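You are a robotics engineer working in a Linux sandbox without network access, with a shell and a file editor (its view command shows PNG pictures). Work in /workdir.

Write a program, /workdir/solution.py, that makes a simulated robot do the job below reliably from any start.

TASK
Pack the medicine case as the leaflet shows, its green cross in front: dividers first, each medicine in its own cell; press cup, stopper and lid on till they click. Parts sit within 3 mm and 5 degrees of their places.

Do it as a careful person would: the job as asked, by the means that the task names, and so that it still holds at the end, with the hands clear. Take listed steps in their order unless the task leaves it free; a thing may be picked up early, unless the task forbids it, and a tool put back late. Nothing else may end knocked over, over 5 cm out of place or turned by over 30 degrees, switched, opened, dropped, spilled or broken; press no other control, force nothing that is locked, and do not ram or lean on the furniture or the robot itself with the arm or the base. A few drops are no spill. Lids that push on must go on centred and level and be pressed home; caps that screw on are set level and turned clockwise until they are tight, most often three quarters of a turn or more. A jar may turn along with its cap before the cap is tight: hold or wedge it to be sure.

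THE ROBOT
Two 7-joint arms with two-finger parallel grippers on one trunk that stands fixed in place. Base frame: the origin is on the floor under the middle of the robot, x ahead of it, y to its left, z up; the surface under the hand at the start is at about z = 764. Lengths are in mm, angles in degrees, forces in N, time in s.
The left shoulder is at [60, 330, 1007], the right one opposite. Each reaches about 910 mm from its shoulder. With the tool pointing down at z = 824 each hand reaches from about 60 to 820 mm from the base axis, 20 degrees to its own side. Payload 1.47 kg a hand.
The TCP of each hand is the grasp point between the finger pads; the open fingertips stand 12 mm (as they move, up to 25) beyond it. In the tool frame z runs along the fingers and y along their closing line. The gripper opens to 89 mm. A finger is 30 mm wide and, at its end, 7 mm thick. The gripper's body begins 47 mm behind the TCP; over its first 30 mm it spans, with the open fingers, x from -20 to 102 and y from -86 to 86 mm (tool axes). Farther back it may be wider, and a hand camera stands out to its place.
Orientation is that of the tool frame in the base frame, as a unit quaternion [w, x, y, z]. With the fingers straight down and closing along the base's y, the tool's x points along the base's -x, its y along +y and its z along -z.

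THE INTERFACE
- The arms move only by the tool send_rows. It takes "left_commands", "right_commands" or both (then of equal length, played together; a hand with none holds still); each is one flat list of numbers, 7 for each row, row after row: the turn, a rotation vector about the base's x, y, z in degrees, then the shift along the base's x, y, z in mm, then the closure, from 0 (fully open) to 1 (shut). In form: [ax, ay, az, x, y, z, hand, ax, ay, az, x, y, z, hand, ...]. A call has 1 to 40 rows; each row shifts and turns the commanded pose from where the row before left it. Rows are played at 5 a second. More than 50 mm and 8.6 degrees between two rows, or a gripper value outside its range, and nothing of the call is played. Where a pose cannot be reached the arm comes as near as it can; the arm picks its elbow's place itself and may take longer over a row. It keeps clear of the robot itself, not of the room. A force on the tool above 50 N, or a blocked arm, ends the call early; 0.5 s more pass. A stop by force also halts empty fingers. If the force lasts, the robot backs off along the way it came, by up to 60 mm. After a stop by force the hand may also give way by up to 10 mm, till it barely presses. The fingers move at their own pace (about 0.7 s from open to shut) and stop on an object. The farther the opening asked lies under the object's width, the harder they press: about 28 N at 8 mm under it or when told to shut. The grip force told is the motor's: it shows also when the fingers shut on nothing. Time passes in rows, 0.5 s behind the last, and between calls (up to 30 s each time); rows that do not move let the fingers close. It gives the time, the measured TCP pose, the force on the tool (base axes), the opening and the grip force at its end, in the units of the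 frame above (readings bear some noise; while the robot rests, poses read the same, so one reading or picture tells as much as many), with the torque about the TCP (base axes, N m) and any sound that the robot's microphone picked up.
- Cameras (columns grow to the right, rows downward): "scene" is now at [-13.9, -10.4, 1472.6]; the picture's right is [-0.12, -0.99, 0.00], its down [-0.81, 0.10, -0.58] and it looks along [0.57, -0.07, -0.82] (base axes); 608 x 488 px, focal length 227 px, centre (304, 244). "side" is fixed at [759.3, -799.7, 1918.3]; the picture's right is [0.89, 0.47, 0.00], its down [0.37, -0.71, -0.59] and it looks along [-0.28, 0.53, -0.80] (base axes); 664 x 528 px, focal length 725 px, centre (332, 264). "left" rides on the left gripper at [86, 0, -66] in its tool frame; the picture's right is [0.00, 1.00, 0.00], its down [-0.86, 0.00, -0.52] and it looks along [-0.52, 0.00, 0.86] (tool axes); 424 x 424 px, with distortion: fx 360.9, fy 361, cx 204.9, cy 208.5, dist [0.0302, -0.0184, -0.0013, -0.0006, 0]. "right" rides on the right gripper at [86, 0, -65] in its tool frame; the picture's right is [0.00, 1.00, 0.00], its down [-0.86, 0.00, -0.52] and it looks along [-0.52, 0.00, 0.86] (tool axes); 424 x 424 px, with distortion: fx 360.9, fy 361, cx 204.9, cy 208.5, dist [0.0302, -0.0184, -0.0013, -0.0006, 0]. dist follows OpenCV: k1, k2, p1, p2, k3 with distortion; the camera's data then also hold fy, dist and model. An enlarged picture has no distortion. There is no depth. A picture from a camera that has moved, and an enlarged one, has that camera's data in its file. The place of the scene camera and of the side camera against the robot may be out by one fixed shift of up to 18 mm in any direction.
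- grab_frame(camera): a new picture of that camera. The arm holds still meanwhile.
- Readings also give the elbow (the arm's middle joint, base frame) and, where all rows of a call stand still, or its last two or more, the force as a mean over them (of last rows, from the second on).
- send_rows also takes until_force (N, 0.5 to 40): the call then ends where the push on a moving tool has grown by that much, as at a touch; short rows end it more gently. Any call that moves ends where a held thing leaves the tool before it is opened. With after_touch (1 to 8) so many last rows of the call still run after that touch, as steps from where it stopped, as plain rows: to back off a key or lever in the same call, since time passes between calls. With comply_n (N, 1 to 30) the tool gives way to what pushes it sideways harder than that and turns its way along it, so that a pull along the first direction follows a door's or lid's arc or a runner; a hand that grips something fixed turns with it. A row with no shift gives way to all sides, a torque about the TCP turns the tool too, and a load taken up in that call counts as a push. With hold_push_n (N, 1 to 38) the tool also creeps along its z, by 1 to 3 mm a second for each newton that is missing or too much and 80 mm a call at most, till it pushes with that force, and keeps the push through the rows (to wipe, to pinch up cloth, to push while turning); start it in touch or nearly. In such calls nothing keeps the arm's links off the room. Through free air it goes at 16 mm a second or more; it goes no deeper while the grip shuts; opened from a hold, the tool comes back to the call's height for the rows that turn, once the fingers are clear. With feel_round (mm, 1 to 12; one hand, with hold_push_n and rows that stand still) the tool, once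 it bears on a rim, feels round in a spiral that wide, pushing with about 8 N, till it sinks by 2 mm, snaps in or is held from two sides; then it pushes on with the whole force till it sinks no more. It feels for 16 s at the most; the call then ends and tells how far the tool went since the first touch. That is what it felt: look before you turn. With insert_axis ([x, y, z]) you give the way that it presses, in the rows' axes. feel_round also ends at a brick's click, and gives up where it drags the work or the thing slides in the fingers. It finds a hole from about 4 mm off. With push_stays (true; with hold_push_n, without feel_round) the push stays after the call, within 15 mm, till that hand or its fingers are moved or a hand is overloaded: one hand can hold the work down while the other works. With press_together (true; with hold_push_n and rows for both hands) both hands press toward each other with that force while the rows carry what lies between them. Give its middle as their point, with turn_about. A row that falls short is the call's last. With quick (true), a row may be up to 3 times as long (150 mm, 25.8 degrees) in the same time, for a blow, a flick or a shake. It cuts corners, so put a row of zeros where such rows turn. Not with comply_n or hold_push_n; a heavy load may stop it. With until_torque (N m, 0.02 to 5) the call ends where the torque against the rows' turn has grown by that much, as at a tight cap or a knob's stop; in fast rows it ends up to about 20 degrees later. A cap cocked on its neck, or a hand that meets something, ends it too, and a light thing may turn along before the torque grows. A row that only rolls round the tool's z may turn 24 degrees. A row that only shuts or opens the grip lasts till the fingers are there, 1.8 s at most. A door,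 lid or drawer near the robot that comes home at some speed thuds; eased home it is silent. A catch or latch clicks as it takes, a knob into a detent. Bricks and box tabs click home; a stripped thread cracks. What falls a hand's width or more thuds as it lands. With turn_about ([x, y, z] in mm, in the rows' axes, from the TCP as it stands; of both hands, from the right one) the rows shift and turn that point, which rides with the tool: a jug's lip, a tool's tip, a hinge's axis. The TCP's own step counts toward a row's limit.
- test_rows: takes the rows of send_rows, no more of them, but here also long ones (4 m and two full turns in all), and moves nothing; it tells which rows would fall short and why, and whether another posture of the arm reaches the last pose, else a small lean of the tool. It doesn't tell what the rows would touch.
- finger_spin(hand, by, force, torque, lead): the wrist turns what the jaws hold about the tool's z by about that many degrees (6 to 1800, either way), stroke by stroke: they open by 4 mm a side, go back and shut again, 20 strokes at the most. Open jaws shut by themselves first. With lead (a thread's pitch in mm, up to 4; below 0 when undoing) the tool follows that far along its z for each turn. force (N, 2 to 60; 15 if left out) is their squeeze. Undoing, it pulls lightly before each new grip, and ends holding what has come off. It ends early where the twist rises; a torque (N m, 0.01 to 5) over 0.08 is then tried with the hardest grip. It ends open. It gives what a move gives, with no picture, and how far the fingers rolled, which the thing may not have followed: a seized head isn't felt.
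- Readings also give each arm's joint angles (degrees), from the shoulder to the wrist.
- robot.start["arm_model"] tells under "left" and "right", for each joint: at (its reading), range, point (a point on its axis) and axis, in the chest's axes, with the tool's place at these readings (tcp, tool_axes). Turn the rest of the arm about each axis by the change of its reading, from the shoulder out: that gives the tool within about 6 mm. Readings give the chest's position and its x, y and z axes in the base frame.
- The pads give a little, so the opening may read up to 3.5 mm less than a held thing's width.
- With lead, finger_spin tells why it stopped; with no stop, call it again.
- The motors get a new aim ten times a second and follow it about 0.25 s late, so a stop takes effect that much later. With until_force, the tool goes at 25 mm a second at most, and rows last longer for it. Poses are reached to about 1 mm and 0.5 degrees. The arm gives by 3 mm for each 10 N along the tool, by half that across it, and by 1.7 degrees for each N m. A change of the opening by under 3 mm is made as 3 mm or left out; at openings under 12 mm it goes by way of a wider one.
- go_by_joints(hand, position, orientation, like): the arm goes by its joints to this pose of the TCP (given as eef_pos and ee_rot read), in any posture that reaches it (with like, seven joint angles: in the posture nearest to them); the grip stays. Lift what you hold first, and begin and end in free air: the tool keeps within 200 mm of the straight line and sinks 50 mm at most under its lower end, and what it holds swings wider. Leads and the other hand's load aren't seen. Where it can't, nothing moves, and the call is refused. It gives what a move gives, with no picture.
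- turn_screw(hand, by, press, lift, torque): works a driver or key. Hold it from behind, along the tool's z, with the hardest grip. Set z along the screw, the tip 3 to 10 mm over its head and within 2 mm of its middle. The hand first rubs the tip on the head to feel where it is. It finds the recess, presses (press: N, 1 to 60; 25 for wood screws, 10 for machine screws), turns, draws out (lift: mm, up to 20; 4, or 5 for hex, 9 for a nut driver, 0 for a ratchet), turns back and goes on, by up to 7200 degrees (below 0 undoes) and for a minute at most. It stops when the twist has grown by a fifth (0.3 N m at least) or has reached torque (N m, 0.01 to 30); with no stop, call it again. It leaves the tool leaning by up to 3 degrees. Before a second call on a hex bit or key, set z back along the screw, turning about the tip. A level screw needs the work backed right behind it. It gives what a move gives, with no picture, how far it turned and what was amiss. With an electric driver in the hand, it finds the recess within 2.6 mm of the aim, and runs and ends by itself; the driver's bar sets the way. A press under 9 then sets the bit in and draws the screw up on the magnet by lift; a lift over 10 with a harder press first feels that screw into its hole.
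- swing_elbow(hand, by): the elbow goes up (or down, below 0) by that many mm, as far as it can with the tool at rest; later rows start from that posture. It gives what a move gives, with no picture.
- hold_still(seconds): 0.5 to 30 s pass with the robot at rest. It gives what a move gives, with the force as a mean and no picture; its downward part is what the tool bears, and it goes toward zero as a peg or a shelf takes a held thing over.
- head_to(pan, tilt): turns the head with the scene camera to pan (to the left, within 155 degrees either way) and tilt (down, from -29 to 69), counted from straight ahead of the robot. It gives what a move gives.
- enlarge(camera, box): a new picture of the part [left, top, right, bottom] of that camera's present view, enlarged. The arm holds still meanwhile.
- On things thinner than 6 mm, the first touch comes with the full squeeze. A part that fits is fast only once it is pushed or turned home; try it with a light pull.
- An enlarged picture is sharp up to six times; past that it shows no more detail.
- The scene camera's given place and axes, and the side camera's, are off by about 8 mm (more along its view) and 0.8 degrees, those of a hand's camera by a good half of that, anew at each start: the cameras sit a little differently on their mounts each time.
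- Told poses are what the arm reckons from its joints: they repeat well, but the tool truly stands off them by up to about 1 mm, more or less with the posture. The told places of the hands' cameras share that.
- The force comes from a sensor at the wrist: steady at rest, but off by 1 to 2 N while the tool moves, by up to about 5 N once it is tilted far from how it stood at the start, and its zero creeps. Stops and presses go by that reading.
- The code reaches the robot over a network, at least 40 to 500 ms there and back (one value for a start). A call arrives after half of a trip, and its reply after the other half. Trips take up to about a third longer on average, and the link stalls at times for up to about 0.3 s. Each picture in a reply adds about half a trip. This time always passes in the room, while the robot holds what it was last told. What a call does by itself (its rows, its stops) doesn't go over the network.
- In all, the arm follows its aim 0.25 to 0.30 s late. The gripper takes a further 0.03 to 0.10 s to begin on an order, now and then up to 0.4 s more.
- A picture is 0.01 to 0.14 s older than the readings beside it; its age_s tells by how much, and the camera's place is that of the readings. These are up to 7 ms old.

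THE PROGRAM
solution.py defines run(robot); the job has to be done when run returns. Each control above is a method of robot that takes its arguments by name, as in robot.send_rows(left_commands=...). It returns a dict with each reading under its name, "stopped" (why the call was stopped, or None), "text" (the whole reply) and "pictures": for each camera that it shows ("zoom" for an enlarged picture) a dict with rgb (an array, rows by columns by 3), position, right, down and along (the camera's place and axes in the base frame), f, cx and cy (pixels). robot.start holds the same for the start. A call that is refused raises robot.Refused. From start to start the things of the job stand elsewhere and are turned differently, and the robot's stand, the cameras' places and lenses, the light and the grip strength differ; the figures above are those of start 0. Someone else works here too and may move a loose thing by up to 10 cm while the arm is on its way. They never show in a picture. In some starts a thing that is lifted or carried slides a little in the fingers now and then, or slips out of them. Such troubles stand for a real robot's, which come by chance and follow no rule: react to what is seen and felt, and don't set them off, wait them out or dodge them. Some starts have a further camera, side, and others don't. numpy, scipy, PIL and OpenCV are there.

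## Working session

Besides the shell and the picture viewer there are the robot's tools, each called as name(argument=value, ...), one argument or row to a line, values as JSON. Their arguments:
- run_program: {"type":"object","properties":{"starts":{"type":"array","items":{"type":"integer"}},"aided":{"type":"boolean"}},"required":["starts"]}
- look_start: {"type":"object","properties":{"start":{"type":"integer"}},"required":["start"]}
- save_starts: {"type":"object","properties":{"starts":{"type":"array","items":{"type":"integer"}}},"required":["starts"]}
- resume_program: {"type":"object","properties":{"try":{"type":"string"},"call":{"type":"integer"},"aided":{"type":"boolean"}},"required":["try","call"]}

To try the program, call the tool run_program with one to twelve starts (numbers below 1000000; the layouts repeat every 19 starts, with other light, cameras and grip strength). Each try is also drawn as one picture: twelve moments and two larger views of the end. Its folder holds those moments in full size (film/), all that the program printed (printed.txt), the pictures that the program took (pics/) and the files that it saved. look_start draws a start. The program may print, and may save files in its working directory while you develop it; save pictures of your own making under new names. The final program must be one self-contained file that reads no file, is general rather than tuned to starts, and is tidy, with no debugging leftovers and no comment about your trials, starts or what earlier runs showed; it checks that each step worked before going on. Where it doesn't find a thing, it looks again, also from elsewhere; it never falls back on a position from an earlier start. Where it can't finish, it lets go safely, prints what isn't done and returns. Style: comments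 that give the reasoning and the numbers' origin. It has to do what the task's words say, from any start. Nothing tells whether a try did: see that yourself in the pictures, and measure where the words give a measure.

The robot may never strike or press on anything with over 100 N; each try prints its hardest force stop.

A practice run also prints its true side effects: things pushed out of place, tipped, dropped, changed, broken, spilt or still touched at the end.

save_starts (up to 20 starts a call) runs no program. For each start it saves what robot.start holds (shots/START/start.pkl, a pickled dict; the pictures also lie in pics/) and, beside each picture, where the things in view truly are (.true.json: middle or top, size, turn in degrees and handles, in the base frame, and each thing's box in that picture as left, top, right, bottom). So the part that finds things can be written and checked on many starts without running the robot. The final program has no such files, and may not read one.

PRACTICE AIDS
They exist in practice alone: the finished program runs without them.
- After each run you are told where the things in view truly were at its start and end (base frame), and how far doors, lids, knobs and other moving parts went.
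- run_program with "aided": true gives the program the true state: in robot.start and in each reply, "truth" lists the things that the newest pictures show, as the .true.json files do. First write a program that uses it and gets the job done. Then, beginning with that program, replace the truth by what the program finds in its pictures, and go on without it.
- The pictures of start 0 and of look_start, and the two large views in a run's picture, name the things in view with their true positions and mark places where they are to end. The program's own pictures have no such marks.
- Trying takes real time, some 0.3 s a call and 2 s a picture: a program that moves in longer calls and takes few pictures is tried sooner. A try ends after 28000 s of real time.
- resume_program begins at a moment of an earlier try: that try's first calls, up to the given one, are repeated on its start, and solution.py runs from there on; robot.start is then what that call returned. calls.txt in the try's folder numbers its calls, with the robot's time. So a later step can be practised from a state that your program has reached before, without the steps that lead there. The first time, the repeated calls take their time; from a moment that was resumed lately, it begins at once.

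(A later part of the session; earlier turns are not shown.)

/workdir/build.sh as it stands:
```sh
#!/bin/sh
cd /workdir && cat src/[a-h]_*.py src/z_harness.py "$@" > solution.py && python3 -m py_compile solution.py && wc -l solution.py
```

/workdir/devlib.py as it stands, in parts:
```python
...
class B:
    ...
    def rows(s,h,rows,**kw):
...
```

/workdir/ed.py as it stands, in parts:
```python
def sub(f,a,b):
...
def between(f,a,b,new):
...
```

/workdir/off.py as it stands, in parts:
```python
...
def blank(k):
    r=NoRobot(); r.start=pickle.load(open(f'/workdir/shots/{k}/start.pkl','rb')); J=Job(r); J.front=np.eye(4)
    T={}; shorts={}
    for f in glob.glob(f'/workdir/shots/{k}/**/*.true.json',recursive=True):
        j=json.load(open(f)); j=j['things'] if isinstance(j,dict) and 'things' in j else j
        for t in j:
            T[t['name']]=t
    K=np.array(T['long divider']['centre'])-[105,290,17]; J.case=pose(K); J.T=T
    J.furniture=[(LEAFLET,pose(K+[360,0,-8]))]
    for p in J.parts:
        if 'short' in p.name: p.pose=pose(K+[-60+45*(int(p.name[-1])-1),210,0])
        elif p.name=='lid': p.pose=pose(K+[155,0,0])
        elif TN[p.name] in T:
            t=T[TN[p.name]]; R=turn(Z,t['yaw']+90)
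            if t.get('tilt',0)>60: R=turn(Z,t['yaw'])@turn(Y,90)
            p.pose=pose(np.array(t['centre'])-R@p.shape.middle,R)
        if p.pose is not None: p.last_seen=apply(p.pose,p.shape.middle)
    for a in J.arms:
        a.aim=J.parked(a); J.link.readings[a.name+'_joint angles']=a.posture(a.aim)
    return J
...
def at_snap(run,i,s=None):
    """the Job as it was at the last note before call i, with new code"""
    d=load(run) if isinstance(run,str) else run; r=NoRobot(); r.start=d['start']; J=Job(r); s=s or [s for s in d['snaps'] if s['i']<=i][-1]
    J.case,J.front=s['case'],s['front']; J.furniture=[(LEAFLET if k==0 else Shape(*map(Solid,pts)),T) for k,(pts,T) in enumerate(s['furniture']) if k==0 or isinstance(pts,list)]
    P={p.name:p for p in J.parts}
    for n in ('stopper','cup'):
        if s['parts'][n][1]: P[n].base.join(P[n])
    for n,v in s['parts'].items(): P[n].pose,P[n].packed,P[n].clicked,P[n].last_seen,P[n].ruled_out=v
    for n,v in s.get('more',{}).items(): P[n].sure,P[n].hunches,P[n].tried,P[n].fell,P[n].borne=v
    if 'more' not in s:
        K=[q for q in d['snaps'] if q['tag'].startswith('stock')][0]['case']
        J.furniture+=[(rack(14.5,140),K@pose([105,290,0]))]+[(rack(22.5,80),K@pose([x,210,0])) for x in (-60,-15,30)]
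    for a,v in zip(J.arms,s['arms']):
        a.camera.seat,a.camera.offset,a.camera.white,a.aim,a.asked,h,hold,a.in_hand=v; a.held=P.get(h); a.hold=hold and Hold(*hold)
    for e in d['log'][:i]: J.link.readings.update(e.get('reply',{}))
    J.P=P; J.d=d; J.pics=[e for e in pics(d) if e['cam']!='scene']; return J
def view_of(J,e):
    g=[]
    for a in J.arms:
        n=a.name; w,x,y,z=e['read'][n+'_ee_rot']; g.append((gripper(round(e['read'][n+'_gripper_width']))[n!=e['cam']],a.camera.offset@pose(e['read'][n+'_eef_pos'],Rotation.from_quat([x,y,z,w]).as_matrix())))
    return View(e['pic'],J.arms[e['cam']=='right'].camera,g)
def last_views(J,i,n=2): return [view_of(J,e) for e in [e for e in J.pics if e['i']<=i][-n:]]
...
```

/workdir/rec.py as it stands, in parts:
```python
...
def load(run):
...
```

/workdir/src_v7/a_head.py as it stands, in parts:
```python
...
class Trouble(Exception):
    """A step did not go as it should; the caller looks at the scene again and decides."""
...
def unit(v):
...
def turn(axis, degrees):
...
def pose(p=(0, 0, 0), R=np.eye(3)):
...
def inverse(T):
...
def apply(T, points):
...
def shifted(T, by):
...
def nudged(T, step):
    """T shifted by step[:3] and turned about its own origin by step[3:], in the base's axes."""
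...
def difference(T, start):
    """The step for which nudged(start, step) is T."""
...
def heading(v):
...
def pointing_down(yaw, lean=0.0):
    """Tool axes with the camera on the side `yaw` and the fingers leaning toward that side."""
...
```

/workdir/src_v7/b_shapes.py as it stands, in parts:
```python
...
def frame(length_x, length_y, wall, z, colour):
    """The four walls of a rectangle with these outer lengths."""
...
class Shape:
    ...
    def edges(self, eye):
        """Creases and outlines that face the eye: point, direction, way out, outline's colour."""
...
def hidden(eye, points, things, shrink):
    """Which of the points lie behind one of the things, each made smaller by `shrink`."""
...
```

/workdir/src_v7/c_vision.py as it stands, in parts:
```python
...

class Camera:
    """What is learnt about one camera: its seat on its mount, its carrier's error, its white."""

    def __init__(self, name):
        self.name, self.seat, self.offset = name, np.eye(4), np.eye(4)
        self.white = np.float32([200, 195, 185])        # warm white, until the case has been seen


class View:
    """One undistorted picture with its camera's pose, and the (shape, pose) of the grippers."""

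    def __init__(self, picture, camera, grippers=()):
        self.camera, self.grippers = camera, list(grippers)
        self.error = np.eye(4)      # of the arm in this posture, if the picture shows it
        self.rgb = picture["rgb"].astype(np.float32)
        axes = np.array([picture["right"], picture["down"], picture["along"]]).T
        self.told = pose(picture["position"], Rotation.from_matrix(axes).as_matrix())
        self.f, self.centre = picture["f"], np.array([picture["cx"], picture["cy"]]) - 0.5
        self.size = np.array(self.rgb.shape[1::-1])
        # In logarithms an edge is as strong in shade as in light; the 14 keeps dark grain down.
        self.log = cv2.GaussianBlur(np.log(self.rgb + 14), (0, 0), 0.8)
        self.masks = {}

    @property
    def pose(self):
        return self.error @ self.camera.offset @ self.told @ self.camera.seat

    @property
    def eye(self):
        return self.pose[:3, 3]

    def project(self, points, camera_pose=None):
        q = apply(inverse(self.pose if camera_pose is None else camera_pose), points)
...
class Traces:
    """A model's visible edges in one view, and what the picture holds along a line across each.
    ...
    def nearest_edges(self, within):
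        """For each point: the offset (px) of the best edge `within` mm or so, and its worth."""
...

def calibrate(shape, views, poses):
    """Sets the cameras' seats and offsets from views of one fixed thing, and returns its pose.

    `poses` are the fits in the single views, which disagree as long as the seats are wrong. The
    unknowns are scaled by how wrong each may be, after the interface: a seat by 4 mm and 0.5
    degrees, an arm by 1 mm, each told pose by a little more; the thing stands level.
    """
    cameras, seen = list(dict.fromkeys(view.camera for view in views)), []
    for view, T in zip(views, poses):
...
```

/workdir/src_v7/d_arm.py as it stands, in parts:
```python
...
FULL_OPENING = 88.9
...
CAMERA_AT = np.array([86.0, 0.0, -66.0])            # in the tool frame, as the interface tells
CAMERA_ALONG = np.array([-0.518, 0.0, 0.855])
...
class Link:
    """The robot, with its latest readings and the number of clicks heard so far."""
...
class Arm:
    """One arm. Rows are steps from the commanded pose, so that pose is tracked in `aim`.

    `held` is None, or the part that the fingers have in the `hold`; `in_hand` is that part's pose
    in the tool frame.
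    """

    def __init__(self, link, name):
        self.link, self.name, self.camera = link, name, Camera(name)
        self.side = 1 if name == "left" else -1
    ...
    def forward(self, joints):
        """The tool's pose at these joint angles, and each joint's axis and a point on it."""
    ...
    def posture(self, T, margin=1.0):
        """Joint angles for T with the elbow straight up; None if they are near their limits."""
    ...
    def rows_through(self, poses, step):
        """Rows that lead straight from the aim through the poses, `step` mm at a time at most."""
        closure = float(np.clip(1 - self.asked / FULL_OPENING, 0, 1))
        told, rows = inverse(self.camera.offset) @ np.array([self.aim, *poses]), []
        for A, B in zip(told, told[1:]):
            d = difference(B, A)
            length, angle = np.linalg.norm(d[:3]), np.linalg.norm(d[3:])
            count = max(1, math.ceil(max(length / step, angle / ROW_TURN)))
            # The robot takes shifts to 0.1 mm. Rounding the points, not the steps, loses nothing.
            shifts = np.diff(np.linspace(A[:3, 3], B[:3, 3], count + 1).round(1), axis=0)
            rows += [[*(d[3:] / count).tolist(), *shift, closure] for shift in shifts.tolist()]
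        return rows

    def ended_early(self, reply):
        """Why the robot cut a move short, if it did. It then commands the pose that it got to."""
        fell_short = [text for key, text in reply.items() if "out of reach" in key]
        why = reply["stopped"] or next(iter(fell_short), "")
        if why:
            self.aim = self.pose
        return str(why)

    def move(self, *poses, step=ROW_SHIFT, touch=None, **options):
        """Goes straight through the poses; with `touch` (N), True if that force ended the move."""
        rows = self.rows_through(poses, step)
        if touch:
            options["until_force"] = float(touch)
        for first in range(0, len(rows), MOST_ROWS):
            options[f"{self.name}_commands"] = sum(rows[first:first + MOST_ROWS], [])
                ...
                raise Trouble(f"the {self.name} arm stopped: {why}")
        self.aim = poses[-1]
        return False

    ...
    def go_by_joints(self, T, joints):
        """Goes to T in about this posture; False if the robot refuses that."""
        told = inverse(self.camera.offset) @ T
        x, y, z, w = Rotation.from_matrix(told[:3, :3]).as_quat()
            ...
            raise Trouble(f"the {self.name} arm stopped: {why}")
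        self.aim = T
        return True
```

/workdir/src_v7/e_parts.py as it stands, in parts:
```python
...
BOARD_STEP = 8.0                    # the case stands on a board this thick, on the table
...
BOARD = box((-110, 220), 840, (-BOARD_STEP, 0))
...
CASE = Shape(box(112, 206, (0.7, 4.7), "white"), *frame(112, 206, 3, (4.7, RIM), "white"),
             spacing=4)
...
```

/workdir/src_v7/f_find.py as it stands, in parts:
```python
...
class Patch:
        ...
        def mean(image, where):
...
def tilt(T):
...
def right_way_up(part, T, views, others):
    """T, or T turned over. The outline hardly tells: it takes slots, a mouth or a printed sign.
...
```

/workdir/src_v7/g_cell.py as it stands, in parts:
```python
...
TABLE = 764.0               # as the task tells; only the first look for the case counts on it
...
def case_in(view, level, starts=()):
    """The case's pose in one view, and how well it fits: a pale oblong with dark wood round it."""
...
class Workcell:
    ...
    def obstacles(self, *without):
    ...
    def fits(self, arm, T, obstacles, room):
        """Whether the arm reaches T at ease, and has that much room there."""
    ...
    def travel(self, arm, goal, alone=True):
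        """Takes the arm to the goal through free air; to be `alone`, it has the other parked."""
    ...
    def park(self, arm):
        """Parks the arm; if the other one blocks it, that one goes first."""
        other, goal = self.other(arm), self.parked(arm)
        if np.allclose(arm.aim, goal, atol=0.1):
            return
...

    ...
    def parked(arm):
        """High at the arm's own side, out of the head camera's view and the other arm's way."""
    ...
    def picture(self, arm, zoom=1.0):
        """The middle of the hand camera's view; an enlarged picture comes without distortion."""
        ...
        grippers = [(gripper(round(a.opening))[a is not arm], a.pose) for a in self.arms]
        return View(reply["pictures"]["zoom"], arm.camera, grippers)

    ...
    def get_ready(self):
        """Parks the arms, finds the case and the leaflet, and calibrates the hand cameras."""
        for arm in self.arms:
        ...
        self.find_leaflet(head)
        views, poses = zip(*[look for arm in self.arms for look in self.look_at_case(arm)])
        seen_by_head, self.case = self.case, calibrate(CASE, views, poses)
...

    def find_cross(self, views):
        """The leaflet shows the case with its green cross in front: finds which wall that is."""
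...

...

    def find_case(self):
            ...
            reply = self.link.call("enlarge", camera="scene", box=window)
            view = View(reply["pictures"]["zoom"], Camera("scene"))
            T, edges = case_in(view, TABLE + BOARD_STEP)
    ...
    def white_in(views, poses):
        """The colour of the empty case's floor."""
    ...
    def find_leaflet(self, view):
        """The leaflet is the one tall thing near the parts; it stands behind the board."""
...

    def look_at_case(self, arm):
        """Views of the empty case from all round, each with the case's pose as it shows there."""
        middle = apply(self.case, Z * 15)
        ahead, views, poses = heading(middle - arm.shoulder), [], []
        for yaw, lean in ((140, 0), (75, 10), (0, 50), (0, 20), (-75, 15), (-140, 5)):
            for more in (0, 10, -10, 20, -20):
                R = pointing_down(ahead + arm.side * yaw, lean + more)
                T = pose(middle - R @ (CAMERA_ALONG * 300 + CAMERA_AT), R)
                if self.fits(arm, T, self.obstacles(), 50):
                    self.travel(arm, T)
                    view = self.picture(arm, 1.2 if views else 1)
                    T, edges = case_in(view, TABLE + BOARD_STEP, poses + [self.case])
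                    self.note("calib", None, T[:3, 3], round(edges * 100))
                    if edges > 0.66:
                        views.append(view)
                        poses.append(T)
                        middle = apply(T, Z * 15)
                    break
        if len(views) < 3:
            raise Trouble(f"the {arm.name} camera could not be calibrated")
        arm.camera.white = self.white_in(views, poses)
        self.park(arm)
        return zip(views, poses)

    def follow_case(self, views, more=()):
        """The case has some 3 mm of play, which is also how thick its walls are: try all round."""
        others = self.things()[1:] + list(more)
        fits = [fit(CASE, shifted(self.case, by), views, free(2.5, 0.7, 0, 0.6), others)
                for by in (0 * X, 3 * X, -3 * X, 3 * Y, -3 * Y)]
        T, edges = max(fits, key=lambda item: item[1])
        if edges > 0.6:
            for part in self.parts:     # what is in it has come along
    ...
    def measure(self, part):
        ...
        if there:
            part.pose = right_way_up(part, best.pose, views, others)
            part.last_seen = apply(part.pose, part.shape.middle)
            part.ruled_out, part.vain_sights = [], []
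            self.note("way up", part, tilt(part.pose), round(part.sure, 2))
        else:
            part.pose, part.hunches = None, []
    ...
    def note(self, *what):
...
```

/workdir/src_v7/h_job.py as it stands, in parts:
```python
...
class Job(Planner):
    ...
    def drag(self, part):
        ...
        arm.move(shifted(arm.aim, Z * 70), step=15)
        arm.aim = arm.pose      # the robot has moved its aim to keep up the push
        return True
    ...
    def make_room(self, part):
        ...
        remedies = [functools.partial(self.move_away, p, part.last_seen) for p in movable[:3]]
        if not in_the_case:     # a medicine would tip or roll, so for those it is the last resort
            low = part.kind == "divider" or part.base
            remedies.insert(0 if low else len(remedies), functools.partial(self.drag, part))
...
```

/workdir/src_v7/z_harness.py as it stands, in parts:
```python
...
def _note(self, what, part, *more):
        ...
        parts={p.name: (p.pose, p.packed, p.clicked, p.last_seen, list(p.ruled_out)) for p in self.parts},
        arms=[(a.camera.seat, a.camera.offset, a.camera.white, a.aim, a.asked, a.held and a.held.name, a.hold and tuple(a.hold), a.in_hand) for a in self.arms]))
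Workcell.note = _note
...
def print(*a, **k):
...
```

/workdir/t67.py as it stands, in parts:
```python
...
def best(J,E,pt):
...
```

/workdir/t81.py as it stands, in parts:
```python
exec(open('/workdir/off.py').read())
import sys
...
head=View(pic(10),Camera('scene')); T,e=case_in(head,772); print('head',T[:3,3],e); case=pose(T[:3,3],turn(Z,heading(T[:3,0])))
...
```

```bash
cd /workdir && ls -la /tmp/cal_*.pkl; ls runs | tail -40; cat dv.py; df -h /workdir | tail -1; cat ed.py
```

```text
-rw-r--r-- 1 agent agent 1270874 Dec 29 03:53 /tmp/cal_022_start125.pkl
-rw-r--r-- 1 agent agent 1173902 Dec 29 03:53 /tmp/cal_022_start126.pkl
-rw-r--r-- 1 agent agent 1225864 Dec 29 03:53 /tmp/cal_022_start127.pkl
-rw-r--r-- 1 agent agent 1043709 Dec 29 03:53 /tmp/cal_022_start128.pkl
-rw-r--r-- 1 agent agent 1115119 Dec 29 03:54 /tmp/cal_022_start129.pkl
-rw-r--r-- 1 agent agent 1151157 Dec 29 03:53 /tmp/cal_022_start130.pkl
-rw-r--r-- 1 agent agent 1431485 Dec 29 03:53 /tmp/cal_022_start131.pkl
-rw-r--r-- 1 agent agent 1276131 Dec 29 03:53 /tmp/cal_022_start132.pkl
-rw-r--r-- 1 agent agent 1309300 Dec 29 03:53 /tmp/cal_022_start133.pkl
-rw-r--r-- 1 agent agent 1213082 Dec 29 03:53 /tmp/cal_022_start134.pkl
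-rw-r--r-- 1 agent agent 1130875 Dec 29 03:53 /tmp/cal_022_start135.pkl
-rw-r--r-- 1 agent agent 1160910 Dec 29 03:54 /tmp/cal_022_start136.pkl
-rw-r--r-- 1 agent agent 1707561 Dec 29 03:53 /tmp/cal_025_start147.pkl
-rw-r--r-- 1 agent agent 1098930 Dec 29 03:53 /tmp/cal_025_start148.pkl
021_start121
021_start122
022_start125
022_start126
022_start127
022_start128
022_start129
022_start130
022_start131
022_start132
022_start133
022_start134
022_start135
022_start136
023_start107
023_start116
023_start120
023_start123
023_start125
023_start127
023_start128
023_start129
023_start133
023_start81
023_start86
023_start89
024_start137
024_start138
024_start139
024_start140
024_start141
024_start142
024_start143
024_start144
024_start145
024_start146
024_start147
024_start148
025_start147
025_start148
# offline vision helpers: calibrated views of a recorded run
import os
for f in ['a_head','b_shapes','c_vision','d_arm','e_parts','f_find','g_cell','h_job']: exec(open(f'/workdir/src/{f}.py').read())
exec(open('/workdir/vt.py').read())
TN={'plasters':'plaster carton','tablet tube':'tablet tube','gauze':'gauze roll','syrup':'cough syrup bottle','stopper':'tube stopper','cup':'dosing cup','balm':'balm jar','lotion':'lotion bottle','saline':'saline carton','eye drops':'eye drop bottle','lid':'case lid','long divider':'long divider'}
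FING=Shape(box(31,(44,57),(-30,12)),box(31,(-57,-44),(-30,12)))
def prepared(run):
    d=load(run); Tt=truths(d); P=pics(d); K=pose(Tt['K']); cams={c:Camera(c) for c in ('left','right','scene')}
    for e in P:
        g=[]
        if e['cam']!='scene':
            w,x,y,z=e['read'][e['cam']+'_ee_rot']; g=[(FING,pose(e['read'][e['cam']+'_eef_pos'],Rotation.from_quat([x,y,z,w]).as_matrix()))]
        e['view']=View(e['pic'],cams[e['cam']],g)
    cal=pickle.load(open(run+'/cal.pkl','rb'))
    for c in cal: cams[c].seat=cal[c][0]; cams[c].white=(np.exp(np.median(cal[c][2],axis=0))-14).astype(np.float32); cams[c].K=cal[c][1]
    return d,Tt,P,cams
/dev/vda        252G   12G   70G  15% /
def sub(f,a,b):
    f='/workdir/src/'+f+'.py'*(not f.endswith('.py')); s=open(f).read(); assert s.count(a)==1,(f,a[:70],s.count(a)); open(f,'w').write(s.replace(a,b))
def between(f,a,b,new):
    "replaces from the start of a up to the start of b (None: the end)"
    f='/workdir/src/'+f+'.py'*(not f.endswith('.py')); s=open(f).read(); assert s.count(a)==1,(f,a,s.count(a)); i=s.index(a); j=len(s) if b is None else s.index(b,i+1); open(f,'w').write(s[:i]+new+s[j:])
```

```bash
cd /workdir && cat > t88.py <<'EOF'
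exec(open('/workdir/dv.py').read())
import glob,sys
class NR: Refused=KeyError
def setup(f):
    D=pickle.load(open(f,'rb')); r=NR(); r.start=D['start']; L=Link(r); A={n:Arm(L,n) for n in('left','right')}
    for o in D['cal']+[dict.__setitem__(o,'arm',n) or o for n in A for o in D['out'][n]]:
        _,o['ax'],o['pt']=A[o['arm']].forward(o['q'])
    return D,A
def campose(o,x,e=np.zeros(6)):
    d=x[9:16]; w=(o['ax']*d[:,None]).sum(0); s=np.cross(o['ax']*d[:,None]*math.pi/180,o['told'][:3,3]-o['pt']).sum(0)
    return nudged(nudged(o['told'],np.r_[s+x[6:9],w])@nudged(np.eye(4),x[:6]),e)
def resid(o,cp,T):
    q=apply(inverse(cp),apply(T,o['loc'])); return ((o['c']+o['f']*q[:,:2]/q[:,2:]-o['px'])*o['nr']).sum(1),q
def calib(D,cal,js,sh,ve,seat=4):
    sc=np.r_[[30,30,30,.1,.1,3],np.tile(np.r_[[seat]*3,[.5]*3,[sh]*3,np.ones(7)*js],2),np.tile(np.r_[[ve[0]]*3,[ve[1]]*3],len(cal))]
    K=pose(D['K'])
    def f(u):
        x=u*sc; T=nudged(K,x[:6]); R=[u]
        for k,o in enumerate(cal):
            a=x[6:22] if o['arm']=='left' else x[22:38]
            R.append(resid(o,campose(o,a,x[38+6*k:44+6*k]),T)[0]*o['w'])
        return np.concatenate(R)
    x=least_squares(f,np.zeros(len(sc))).x*sc
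    return dict(left=x[6:22],right=x[22:38]),x[:6]
def test(D,X):
    out={}
    for n in X:
        obs=D['out'][n]; rows=[];J=[]
        for o in obs:
            cp=campose(o,X[n]); r,q=resid(o,cp,o['T']); rows.append(np.linalg.lstsq(o['nr']*o['w'][:,None],r*o['w'],rcond=None)[0]*q[:,2].mean()/o['f']); J.append(cp[:3,:2].T)
        out[n]=(np.concatenate(rows),np.vstack(J))
    r=np.concatenate([out[n][0] for n in X]); J=np.vstack([out[n][1] for n in X]); s=np.linalg.lstsq(J,r,rcond=None)[0]; r=r-J@s
    return np.sqrt((r**2).mean()),np.abs(r).max()
if __name__=='__main__':
  tot=collections.defaultdict(list)
  for f in sorted(glob.glob('/tmp/cal_*.pkl')):
    D,A=setup(f); cal=[o for o in D['cal'] if o['e']>0.6]; line=f[-12:-4]+' %d '%len(cal)
    for name,a in dict(old=(0,1,(.4,.1)),j15=(.15,.5,(.15,.03)),j15b=(.15,.5,(.05,.01)),j25=(.25,.5,(.1,.02),6),j1=(.1,.7,(.1,.02),6)).items():
        X,K=calib(D,cal,*a); t=test(D,X); tot[name].append(t); line+=' %s %.2f/%.1f'%(name,*t)
    print(line,flush=True)
  for n in tot: print(n,np.mean(tot[n],0).round(2).tolist())
EOF
OMP_NUM_THREADS=1 python3 t88.py
```

```text
start125 12  old 0.24/0.6 j15 0.24/0.8 j15b 0.32/1.0 j25 0.30/1.0 j1 0.24/0.8
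start126 12  old 0.47/1.5 j15 0.32/1.0 j15b 0.35/1.1 j25 0.36/1.1 j1 0.31/1.0
start127 12  old 0.32/0.8 j15 0.31/0.9 j15b 0.28/1.0 j25 0.33/1.0 j1 0.28/0.9
start128 12  old 0.57/1.7 j15 0.33/1.0 j15b 0.35/1.0 j25 0.34/1.0 j1 0.33/1.0
start129 12  old 0.35/0.8 j15 0.37/1.0 j15b 0.36/1.0 j25 0.38/1.1 j1 0.36/1.0
start130 12  old 0.41/1.2 j15 0.35/0.9 j15b 0.36/1.0 j25 0.36/1.0 j1 0.35/0.9
start131 12  old 0.59/3.7 j15 0.53/3.5 j15b 0.56/3.5 j25 0.56/3.4 j1 0.52/3.5
start132 12  old 0.45/1.3 j15 0.29/0.8 j15b 0.28/0.8 j25 0.28/0.7 j1 0.28/0.8
start133 12  old 0.39/1.2 j15 0.43/1.3 j15b 0.50/1.6 j25 0.51/1.7 j1 0.42/1.2
start134 12  old 0.35/0.9 j15 0.27/0.8 j15b 0.30/1.1 j25 0.26/0.9 j1 0.29/0.9
start135 11  old 0.48/2.1 j15 0.41/1.6 j15b 0.46/1.7 j25 0.43/1.6 j1 0.43/1.7
start136 12  old 0.29/0.9 j15 0.27/0.8 j15b 0.26/0.8 j25 0.28/0.8 j1 0.24/0.8
start147 12  old 1.13/3.1 j15 0.43/1.4 j15b 0.37/1.0 j25 0.32/0.9 j1 0.51/1.7
start148 11  old 0.36/1.1 j15 0.43/1.3 j15b 0.38/1.4 j25 0.49/1.3 j1 0.35/1.4
old [0.46, 1.5]
j15 [0.36, 1.23]
j15b [0.37, 1.28]
j25 [0.37, 1.27]
j1 [0.35, 1.25]
```

```bash
cd /workdir && cat > t89.py <<'EOF'
src=open('/workdir/t88.py').read().split("if __name__")[0]; exec(src)
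files=sorted(glob.glob('/tmp/cal_*.pkl'))
JS,SH,VE=.15,.5,(.12,.025)
sc=np.r_[[30,30,30,.1,.1,3],[5]*3,[.5]*3,[SH]*3,[JS]*7]
def jac(o,T,per=False):
    def f(x):
        r,q=resid(o,campose(o,x[6:22],x[22:]),nudged(T,x[:6])); return r*o['w']
    f0=f(np.zeros(28)); return np.array([(f(np.eye(28)[k]*1e-3)-f0)*1e3 for k in range(28)]).T
def info(o,K):
    J=jac(o,K)*np.r_[sc,[VE[0]]*3,[VE[1]]*3]; H=J.T@J; return H[:22,:22]-H[:22,22:]@np.linalg.solve(H[22:,22:]+np.eye(6),H[22:,:22])
def synth(arm,K,yaw,lean,dist,f0):
    middle=apply(K,Z*15); R=pointing_down(heading(middle-arm.shoulder)+arm.side*yaw,lean); T=pose(middle-R@(CAMERA_ALONG*dist+CAMERA_AT),R); q=arm.posture(T)
    if q is None or T[2,3]<K[2,3]+110: return None
    told=T@f0['rel']; eye=apply(inverse(K),told[:3,3]); loc,al,_,_=CASE.edges(eye); k=~hidden(eye,loc,[(CASE,np.eye(4))],.25); loc,al=loc[k],al[k]
    o=dict(told=told,f=f0['f'],c=f0['c'],loc=loc,q=q); _,o['ax'],o['pt']=arm.forward(q)
    pr=lambda p:(lambda c:o['c']+o['f']*c[:,:2]/c[:,2:])(apply(inverse(told),apply(K,p)))
    o['px']=pr(loc); o['nr']=unit(pr(loc+al)-o['px'])[:,::-1]*[1,-1]; o['w']=np.full(len(loc),.5)*((o['px']>0)&(o['px']<2*o['c'])).all(1); return o
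S=[]
for f in files[::2]:
    D,A=setup(f); K=pose(D['K'])
    for n,arm in A.items():
        cal=[o for o in D['cal'] if o['arm']==n and o['e']>.6]; f0=dict(cal[1]); f0['rel']=inverse(arm.forward(f0['q'])[0])@f0['told']
        H=np.eye(22)+sum(info(o,K) for o in cal); G=[]
        for o in D['out'][n]:
            m=apply(o['T'],o['loc']).mean(0)
            def g(x): return apply(inverse(campose(o,x[6:22])),m+x[:3])[:2]
            g0=g(np.zeros(22)); G.append(np.array([(g(np.eye(22)[k]*1e-3)-g0)*1e3 for k in range(22)]).T*sc)
        G=np.vstack(G); C={}
        for c in itertools.product(range(-180,180,30),range(-30,70,15),(300,420)):
            o=synth(arm,K,*c,f0)
            if o is not None: C[c]=(info(o,K),o['q'])
        S.append([H,G,C])
def val(H,G): v=np.einsum('ij,ji->i',G,np.linalg.solve(H,G.T)); return np.sqrt(v.mean()),np.sqrt(v.max())
print('now',np.mean([val(H,G) for H,G,C in S],0).round(2).tolist())
for step in range(4):
    keys={c for s in S for c in s[2]}; r=sorted((tuple(np.mean([val(H+C[c][0] if c in C else H,G) for H,G,C in S],0).round(3)),c,sum(c in s[2] for s in S)) for c in keys)
    for x in r[:5]: print(step,[float(v) for v in x[0]],x[1:],next(s[2][x[1]][1].round() for s in S if x[1] in s[2]))
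    for s in S:
        if r[0][1] in s[2]: s[0]=s[0]+s[2][r[0][1]][0]
print(len(S))
EOF
OMP_NUM_THREADS=1 python3 t89.py
```

```text
now [0.57, 1.11]
0 [0.484, 0.965] ((150, -30, 420), 14) [ -6. -46.   0. 158.  33.  64.  90.]
0 [0.495, 0.96] ((-150, -30, 420), 14) [ 87. -46.   0. 158. -33.  64. -90.]
0 [0.498, 0.969] ((30, 60, 420), 14) [ 90. -45.   0. 158. -65.  70. 106.]
0 [0.498, 0.991] ((-30, 60, 420), 14) [  -9.  -45.    0.  158.   65.   70. -106.]
0 [0.501, 0.991] ((150, -15, 420), 14) [ 15. -37.   0. 141.  13.  68. 120.]
1 [0.446, 0.897] ((30, 60, 420), 14) [ 90. -45.   0. 158. -65.  70. 106.]
1 [0.446, 0.901] ((-150, -30, 420), 14) [ 87. -46.   0. 158. -33.  64. -90.]
1 [0.451, 0.92] ((-60, 60, 300), 14) [  -0.    5.    0.  130.   61.   77. -134.]
1 [0.452, 0.911] ((30, 60, 300), 14) [ 72. -27.   0. 162. -86.  49. 125.]
1 [0.454, 0.914] ((-150, -30, 300), 14) [ 62. -29.   0. 159. -41.  37. -98.]
2 [0.428, 0.876] ((60, 60, 300), 14) [ 82.   5.   0. 129. -61.  77. 134.]
2 [0.43, 0.882] ((-60, 60, 300), 14) [  -0.    5.    0.  130.   61.   77. -134.]
2 [0.431, 0.877] ((-30, 60, 420), 14) [  -9.  -45.    0.  158.   65.   70. -106.]
2 [0.431, 0.879] ((90, 45, 300), 12) [ 69.  19.   0.  98. -39.  88. 128.]
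2 [0.431, 0.883] ((-120, -30, 300), 14) [ 72.  -3.   0. 132. -36.  58. -67.]
3 [0.417, 0.868] ((90, -30, 300), 11) [12. 22.  0. 99. 27. 77. 51.]
3 [0.418, 0.866] ((-150, -30, 420), 14) [ 87. -46.   0. 158. -33.  64. -90.]
3 [0.419, 0.869] ((-60, 60, 300), 14) [  -0.    5.    0.  130.   61.   77. -134.]
3 [0.419, 0.869] ((120, -30, 420), 14) [ -6.  -3.   0. 122.  30.  73.  61.]
3 [0.42, 0.867] ((-30, 60, 420), 14) [  -9.  -45.    0.  158.   65.   70. -106.]
14
```

```bash
cd /workdir && cat > t90.py <<'EOF'
src=open('/workdir/t89.py').read().split("S=[]")[0]; exec(src)
S=[]
for f in files[::2]:
    D,A=setup(f); K=pose(D['K'])
    for n,arm in A.items():
        cal=[o for o in D['cal'] if o['arm']==n and o['e']>.6]; f0=dict(cal[1]); f0['rel']=inverse(arm.forward(f0['q'])[0])@f0['told']; G=[]
        for o in D['out'][n]:
            m=apply(o['T'],o['loc']).mean(0)
            def g(x): return apply(inverse(campose(o,x[6:22])),m+x[:3])[:2]
            g0=g(np.zeros(22)); G.append(np.array([(g(np.eye(22)[k]*1e-3)-g0)*1e3 for k in range(22)]).T*sc)
        S.append((arm,K,f0,np.vstack(G)))
def val(H,G): v=np.einsum('ij,ji->i',G,np.linalg.solve(H,G.T)); return np.sqrt(v.mean()),np.sqrt(v.max())
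b=[(140,0,300),(75,10,300),(0,20,300),(-75,15,300),(-140,5,300)]
for L in (b+[(0,50,300)],b+[(60,58,300),(-60,58,300)],b+[(45,58,300),(-45,58,300)],b+[(45,58,300),(-45,58,300),(0,50,300)],b+[(45,58,380),(-45,58,380)],b+[(30,58,400),(-60,58,300)],b+[(45,58,380),(-45,58,380),(150,-15,400),(-150,-15,400)],
   [(140,-10,400),(75,10,300),(55,58,300),(0,20,300),(-35,58,400),(-75,15,300),(-140,5,300)], [(140,-10,400),(100,10,300),(55,58,300),(0,20,300),(-35,58,400),(-75,15,300),(-140,-10,400)]):
    V=[];cnt=[]
    for arm,K,f0,G in S:
        H=np.eye(22); c=0
        for y,l,dist in L:
            for more in (0,10,-10,20,-20):
                o=synth(arm,K,y,l+more,dist,f0)
                if o is not None: H=H+info(o,K); c+=1; break
        V.append(val(H,G)); cnt.append(c)
    print(np.mean(V,0).round(2).tolist(),np.mean(cnt).round(1),L)
EOF
OMP_NUM_THREADS=1 python3 t90.py
```

```text
[0.59, 1.15] 6.0 [(140, 0, 300), (75, 10, 300), (0, 20, 300), (-75, 15, 300), (-140, 5, 300), (0, 50, 300)]
[0.55, 1.08] 7.0 [(140, 0, 300), (75, 10, 300), (0, 20, 300), (-75, 15, 300), (-140, 5, 300), (60, 58, 300), (-60, 58, 300)]
[0.55, 1.09] 7.0 [(140, 0, 300), (75, 10, 300), (0, 20, 300), (-75, 15, 300), (-140, 5, 300), (45, 58, 300), (-45, 58, 300)]
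[0.49, 0.98] 8.0 [(140, 0, 300), (75, 10, 300), (0, 20, 300), (-75, 15, 300), (-140, 5, 300), (45, 58, 300), (-45, 58, 300), (0, 50, 300)]
[0.53, 1.05] 7.0 [(140, 0, 300), (75, 10, 300), (0, 20, 300), (-75, 15, 300), (-140, 5, 300), (45, 58, 380), (-45, 58, 380)]
[0.52, 1.01] 7.0 [(140, 0, 300), (75, 10, 300), (0, 20, 300), (-75, 15, 300), (-140, 5, 300), (30, 58, 400), (-60, 58, 300)]
[0.47, 0.94] 9.0 [(140, 0, 300), (75, 10, 300), (0, 20, 300), (-75, 15, 300), (-140, 5, 300), (45, 58, 380), (-45, 58, 380), (150, -15, 400), (-150, -15, 400)]
[0.51, 1.01] 7.0 [(140, -10, 400), (75, 10, 300), (55, 58, 300), (0, 20, 300), (-35, 58, 400), (-75, 15, 300), (-140, 5, 300)]
[0.5, 1.0] 6.9 [(140, -10, 400), (100, 10, 300), (55, 58, 300), (0, 20, 300), (-35, 58, 400), (-75, 15, 300), (-140, -10, 400)]
```

```bash
cd /workdir && grep -n "offset\b\|\.aim = \|\.aim,.*= \|Camera(" src/*.py | grep -v "offset, worth\|offset \*\|offset\[" ; cat > /tmp/e1.py <<'EOF'
exec(open('/workdir/ed.py').read())
between('c_vision','class Camera:','        self.rgb = picture','''class Camera:
    """What is learnt about one camera: its seat on its mount, and its white."""

    def __init__(self):
        self.seat = np.eye(4)
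        self.white = np.float32([200, 195, 185])        # warm white, until the case has been seen


class View:
    """One undistorted picture with its camera's pose, and the (shape, pose) of the grippers.

    `error` takes the told pose of what carries the camera to the true one.
    """

    def __init__(self, picture, camera, grippers=(), error=np.eye(4)):
        self.camera, self.grippers, self.error = camera, list(grippers), error
''')
sub('c_vision','self.error @ self.camera.offset @ self.told','self.error @ self.told')
between('c_vision','def calibrate(',None,'''def calibrate(shape, arms, looks):
    """Sets the arms' and their cameras' errors from looks at one fixed thing; returns its pose.

    A look is an arm, its joint angles, its view and the thing's pose as fitted in that view alone.
    The unknowns are scaled by how wrong each may be. After the interface, a camera's seat is out
    by some 5 mm and 0.5 degrees, and the tool by about 1 mm, which is 0.15 degrees in each joint's
    zero. Each told pose is out by a little more, and the thing stands level.
    """
    seen = []
    for *_, view, T in looks:
        t = Traces(view, shape, T, (), 1)
        offset, worth = t.nearest_edges(0.4)
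        pixels = t.pixels + offset[:, None] * t.normals
        seen.append((t.local, pixels, t.normals, np.sqrt(worth) * 0.7))
    scales = ([[30, 30, 30, 0.1, 0.1, 3]]
              + [[5, 5, 5, 0.5, 0.5, 0.5], [0.15] * 7, [0.5] * 3] * len(arms)
              + [[0.12, 0.12, 0.12, 0.025, 0.025, 0.025]] * len(looks))
    scale, ends = np.concatenate(scales), np.cumsum([len(s) for s in scales])
    poses = np.array([T for *_, T in looks])
    start = pose(poses[:, :3, 3].mean(0), turn(Z, heading(poses[0, :3, 0])))

    def adopt(unknowns):
        steps = iter(np.split(unknowns * scale, ends))
        T = nudged(start, next(steps))
        for arm in arms:
            arm.camera.seat = nudged(np.eye(4), next(steps))
            arm.zeros, arm.shift = next(steps), next(steps)
        for arm, joints, view, _ in looks:
            view.error = arm.error(joints)
        return T, steps

    def misfit(unknowns):
        (T, errors), rows = adopt(unknowns), [unknowns]
        for (*_, view, _), error, (local, pixels, normals, weight) in zip(looks, errors, seen):
            expected = view.project(apply(T, local), nudged(view.pose, error))
            rows.append(((expected - pixels) * normals).sum(1) * weight)
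        return np.concatenate(rows)

    return adopt(least_squares(misfit, np.zeros(len(scale))).x)[0]
''')
between('d_arm','    """One arm. Rows','    @property\n    def opening','''    """One arm. Rows are steps from the commanded pose, so that pose is tracked.

    `told` and `commanded` are as the arm reckons from its joints; `pose` and `aim` are the same
    with its error put right. `held` is None, or the part that the fingers have in the `hold`;
    `in_hand` is that part's pose in the tool frame.
    """

    def __init__(self, link, name):
        self.link, self.name, self.camera = link, name, Camera()
        self.side = 1 if name == "left" else -1
        start = link.robot.start
        self.model = {k: np.array(v) for k, v in start["arm_model"][name].items()}
        self.chest = pose(start["chest position"], np.array(start["chest axes"]).T)
        self.shoulder = apply(self.chest, self.model["point"][0])
        self.zeros, self.shift = np.zeros(7), np.zeros(3)       # errors: of the joints, of it all
        self.commanded, self.asked = self.told, self.opening
        self.held = self.hold = self.in_hand = None

    def reading(self, what):
        return np.array(self.link.readings[f"{self.name}_{what}"], float)

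    def error(self, joints=None):
        """What takes a told pose of the tool to the true one, in this posture or the present."""
        joints = self.reading("joint angles") if joints is None else joints
        true, told = self.forward(joints + self.zeros)[0], self.forward(joints)[0]
        return shifted(true, self.shift) @ inverse(told)

    @property
    def told(self):
        w, x, y, z = self.reading("ee_rot")
        return pose(self.reading("eef_pos"), Rotation.from_quat([x, y, z, w]).as_matrix())

    @property
    def pose(self):
        return self.error() @ self.told

    @property
    def aim(self):
        return self.error() @ self.commanded

''')
sub('d_arm','''        """Rows that lead straight from the aim through the poses, `step` mm at a time at most."""
        closure = float(np.clip(1 - self.asked / FULL_OPENING, 0, 1))
        told, rows = inverse(self.camera.offset) @ np.array([self.aim, *poses]), []
        for A, B in zip(told, told[1:]):
''','''        """Rows that command these poses in turn, in straight steps of `step` mm at most."""
        closure, rows = float(np.clip(1 - self.asked / FULL_OPENING, 0, 1)), []
        for A, B in zip([self.commanded, *poses], poses):
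''')
sub('d_arm','''            self.aim = self.pose
        return str''','''            self.commanded = self.told
        return str''')
sub('d_arm','''        rows = self.rows_through(poses, step)
''','''        poses = inverse(self.error()) @ np.array(poses)
        rows = self.rows_through(poses, step)
''')
sub('d_arm','self.aim = poses[-1]','self.commanded = poses[-1]')
sub('d_arm','told = inverse(self.camera.offset) @ T','told = inverse(self.error(joints)) @ T')
sub('d_arm','        self.aim = T\n','        self.commanded = told\n')
sub('g_cell','''        if np.allclose(arm.aim, goal, atol=0.1):''','''        if np.abs(difference(arm.aim, goal)).max() < 10:''')
sub('g_cell','arm.camera, grippers)','arm.camera, grippers, arm.error())')
between('g_cell','        views, poses = zip(*[look for','    def find_cross','''        looks = [look for arm in self.arms for look in self.look_at_case(arm)]
        seen_by_head, self.case = self.case, calibrate(CASE, self.arms, looks)
        head.error = self.case @ inverse(seen_by_head)
        self.find_leaflet(head)
        self.find_cross([view for *_, view, _ in looks])

''')
sub('g_cell','calibrates the hand cameras."""','calibrates the arms and cameras."""')
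sub('g_cell','Camera("scene")','Camera()')
between('g_cell','    def look_at_case(','    def follow_case','''    def look_at_case(self, arm):
        """Looks at the empty case, as `calibrate` takes them.

        They are from all round, and some with the wrist bent far aside, so that each joint's error
        shows in them.
        """
        middle = apply(self.case, Z * 15)
        ahead, postures, views, poses = heading(middle - arm.shoulder), [], [], []
        for yaw, lean, distance in ((140, 0, 300), (75, 10, 300), (45, 58, 380), (0, 50, 300),
                                    (0, 20, 300), (-45, 58, 380), (-75, 15, 300), (-140, 5, 300)):
            for more in (0, 10, -10, 20, -20):
                R = pointing_down(ahead + arm.side * yaw, lean + more)
                T = pose(middle - R @ (CAMERA_ALONG * distance + CAMERA_AT), R)
                if self.fits(arm, T, self.obstacles(), 50):
                    self.travel(arm, T)
                    view = self.picture(arm, distance / 250 if views else 1)
                    T, edges = case_in(view, TABLE + BOARD_STEP, poses[-2:] + [self.case])
                    self.note("calib", None, T[:3, 3], round(edges * 100))
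                    if edges > 0.66:
                        postures.append(arm.reading("joint angles"))
                        views.append(view)
                        poses.append(T)
                        middle = apply(T, Z * 15)
                    break
        if len(views) < 3:
            raise Trouble(f"the {arm.name} camera could not be calibrated")
        arm.camera.white = self.white_in(views, poses)
        self.park(arm)
        return zip([arm] * len(views), postures, views, poses)

''')
sub('g_cell','''            part.pose = right_way_up(part, best.pose, views, others)
''','''            part.pose = right_way_up(part, best.pose, views, others)
            foot = apply(inverse(self.case), part.pose[:3, 3])
            if tilt(part.pose) < 5 and BOARD.distance(foot) < 0:    # it is on the board, not in it
                part.pose = shifted(part.pose, -Z * foot[2])
''')
sub('h_job','arm.aim = arm.pose      # the robot','arm.commanded = arm.told    # the robot')
sub('h_job','''        if not in_the_case:     # a medicine would tip or roll, so for those it is the last resort
''','''        in_a_rack = part.kind == "divider" and tilt(part.pose) < 12
        if not in_the_case and not in_a_rack:   # a medicine would tip or roll: the last resort
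''')
sub('z_harness','a.camera.seat, a.camera.offset, a.camera.white, a.aim,','a.camera.seat, (a.zeros, a.shift), a.camera.white, a.commanded,')
s=open('/workdir/off.py').read()
s=s.replace("a.camera.seat,a.camera.offset,a.camera.white,a.aim,a.asked,h,hold,a.in_hand=v;","a.camera.seat,o,a.camera.white,a.commanded,a.asked,h,hold,a.in_hand=v; a.zeros,a.shift=o if isinstance(o,tuple) else (np.zeros(7),o[:3,3]);")
s=s.replace("a.camera.offset@pose(e['read']","a.error(np.array(e['read'][n+'_joint angles']))@pose(e['read']")
s=s.replace("return View(e['pic'],J.arms[e['cam']=='right'].camera,g)","a=J.arms[e['cam']=='right']; return View(e['pic'],a.camera,g,a.error(np.array(e['read'][a.name+'_joint angles'])))")
s=s.replace("a.aim=J.parked(a); J.link.readings[a.name+'_joint angles']=a.posture(a.aim)","a.commanded=J.parked(a); J.link.readings[a.name+'_joint angles']=a.posture(a.commanded)")
open('/workdir/off.py','w').write(s)
EOF
python3 /tmp/e1.py && ./build.sh && grep -n "offset\b\|\.aim = \|camera.name" src/*.py; cat t81.py; cat vt.py
```

```text
src/b_shapes.py:5:    """The convex hull of some points, kept as planes (normal, offset) and as edge samples."""
src/c_vision.py:17:        self.name, self.seat, self.offset = name, np.eye(4), np.eye(4)
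src/c_vision.py:38:        return self.error @ self.camera.offset @ self.told @ self.camera.seat
src/c_vision.py:153:        """For each point: the offset (px) of the best edge `within` mm or so, and its worth."""
src/c_vision.py:259:            camera.offset = nudged(np.eye(4), next(steps))
src/d_arm.py:74:        self.link, self.name, self.camera = link, name, Camera(name)
src/d_arm.py:80:        self.aim, self.asked = self.pose, self.opening
src/d_arm.py:90:        return self.camera.offset @ told
src/d_arm.py:182:        told, rows = inverse(self.camera.offset) @ np.array([self.aim, *poses]), []
src/d_arm.py:197:            self.aim = self.pose
src/d_arm.py:211:        self.aim = poses[-1]
src/d_arm.py:228:        told = inverse(self.camera.offset) @ T
src/d_arm.py:237:        self.aim = T
src/g_cell.py:230:            arm.aim = arm.camera.offset @ arm.aim
src/g_cell.py:231:        head.camera.offset = self.case @ inverse(seen_by_head)
src/g_cell.py:249:            view = View(reply["pictures"]["zoom"], Camera("scene"))
src/h_job.py:565:        arm.aim = arm.pose      # the robot has moved its aim to keep up the push
src/z_harness.py:36:        arms=[(a.camera.seat, a.camera.offset, a.camera.white, a.aim, a.asked, a.held and a.held.name, a.hold and tuple(a.hold), a.in_hand) for a in self.arms]))
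2457 solution.py
src/b_shapes.py:5:    """The convex hull of some points, kept as planes (normal, offset) and as edge samples."""
src/c_vision.py:155:        """For each point: the offset (px) of the best edge `within` mm or so, and its worth."""
src/c_vision.py:221:            offset, worth = t.nearest_edges(within)
src/c_vision.py:224:            b.append(offset * weight)
src/c_vision.py:249:        offset, worth = t.nearest_edges(0.4)
src/c_vision.py:250:        pixels = t.pixels + offset[:, None] * t.normals
exec(open('/workdir/off.py').read())
import sys
run='runs/024_start147'
def pic(n):
    j=json.load(open(f'{run}/pics/{n:03d}_zoom.json')); j['rgb']=cv2.imread(f'{run}/pics/{n:03d}_zoom.png')[:,:,::-1].copy(); return j
head=View(pic(10),Camera('scene')); T,e=case_in(head,772); print('head',T[:3,3],e); case=pose(T[:3,3],turn(Z,heading(T[:3,0])))
V=[];P=[];cams=[]
for name,ns in (('left',(14,17,22,25,28,31)),('right',(37,40,45,49,52,54))):
    c=Camera(name); poses=[]; cams.append(c)
    for n in ns:
        v=View(pic(n),c); T,e=case_in(v,772,poses+[case]); print(n,T[:3,3],difference(T,np.eye(4))[3:],round(e,2))
        if e>0.66: poses.append(T); V.append(v); P.append(T)
K=calibrate(CASE,V,P); print(K[:3,3],heading(K[:3,0]))
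for c in cams: print(difference(c.seat,np.eye(4)),c.offset[:3,3])
for v in V:
    T,e=fit(CASE,K,[v],free(2,3,1,1)); print(difference(T,K),round(e,2))
# offline helpers
from rec import *
import time
np.set_printoptions(precision=2,suppress=True,linewidth=160)
def draw(view,shape,T,im=None,others=(),k=1,col=(0,255,0)):
    if im is None: im=cv2.resize(np.clip((view.rgb[:,:,::-1]/255)**0.75*255,0,255).astype(np.uint8),None,fx=k,fy=k,interpolation=cv2.INTER_CUBIC)
    t=Traces(view,shape,T,others,1)
    if t.count:
        o,w=t.nearest_edges(0.4)
        for p,ww in zip(t.pixels,w): cv2.circle(im,tuple(np.rint(((p+0.5)*k-0.5)*8).astype(int)),8,col if ww>0.25 else (0,0,255),-1,shift=3)
    return im
def truths(d):
    T={}
    for r in [d['start']]+[e.get('reply',{}) for e in d['log']]:
        for t in r.get('truth') or []:
            if t['name']=='short divider': T.setdefault('shorts',{})[round(t['centre'][0]/5)]=t
            T.setdefault(t['name'],t)
    T['K']=np.array(T['long divider']['centre'])-[105,290,17]
    return T
RUNS=sorted(glob.glob('/workdir/runs/01[12]_*'))
```

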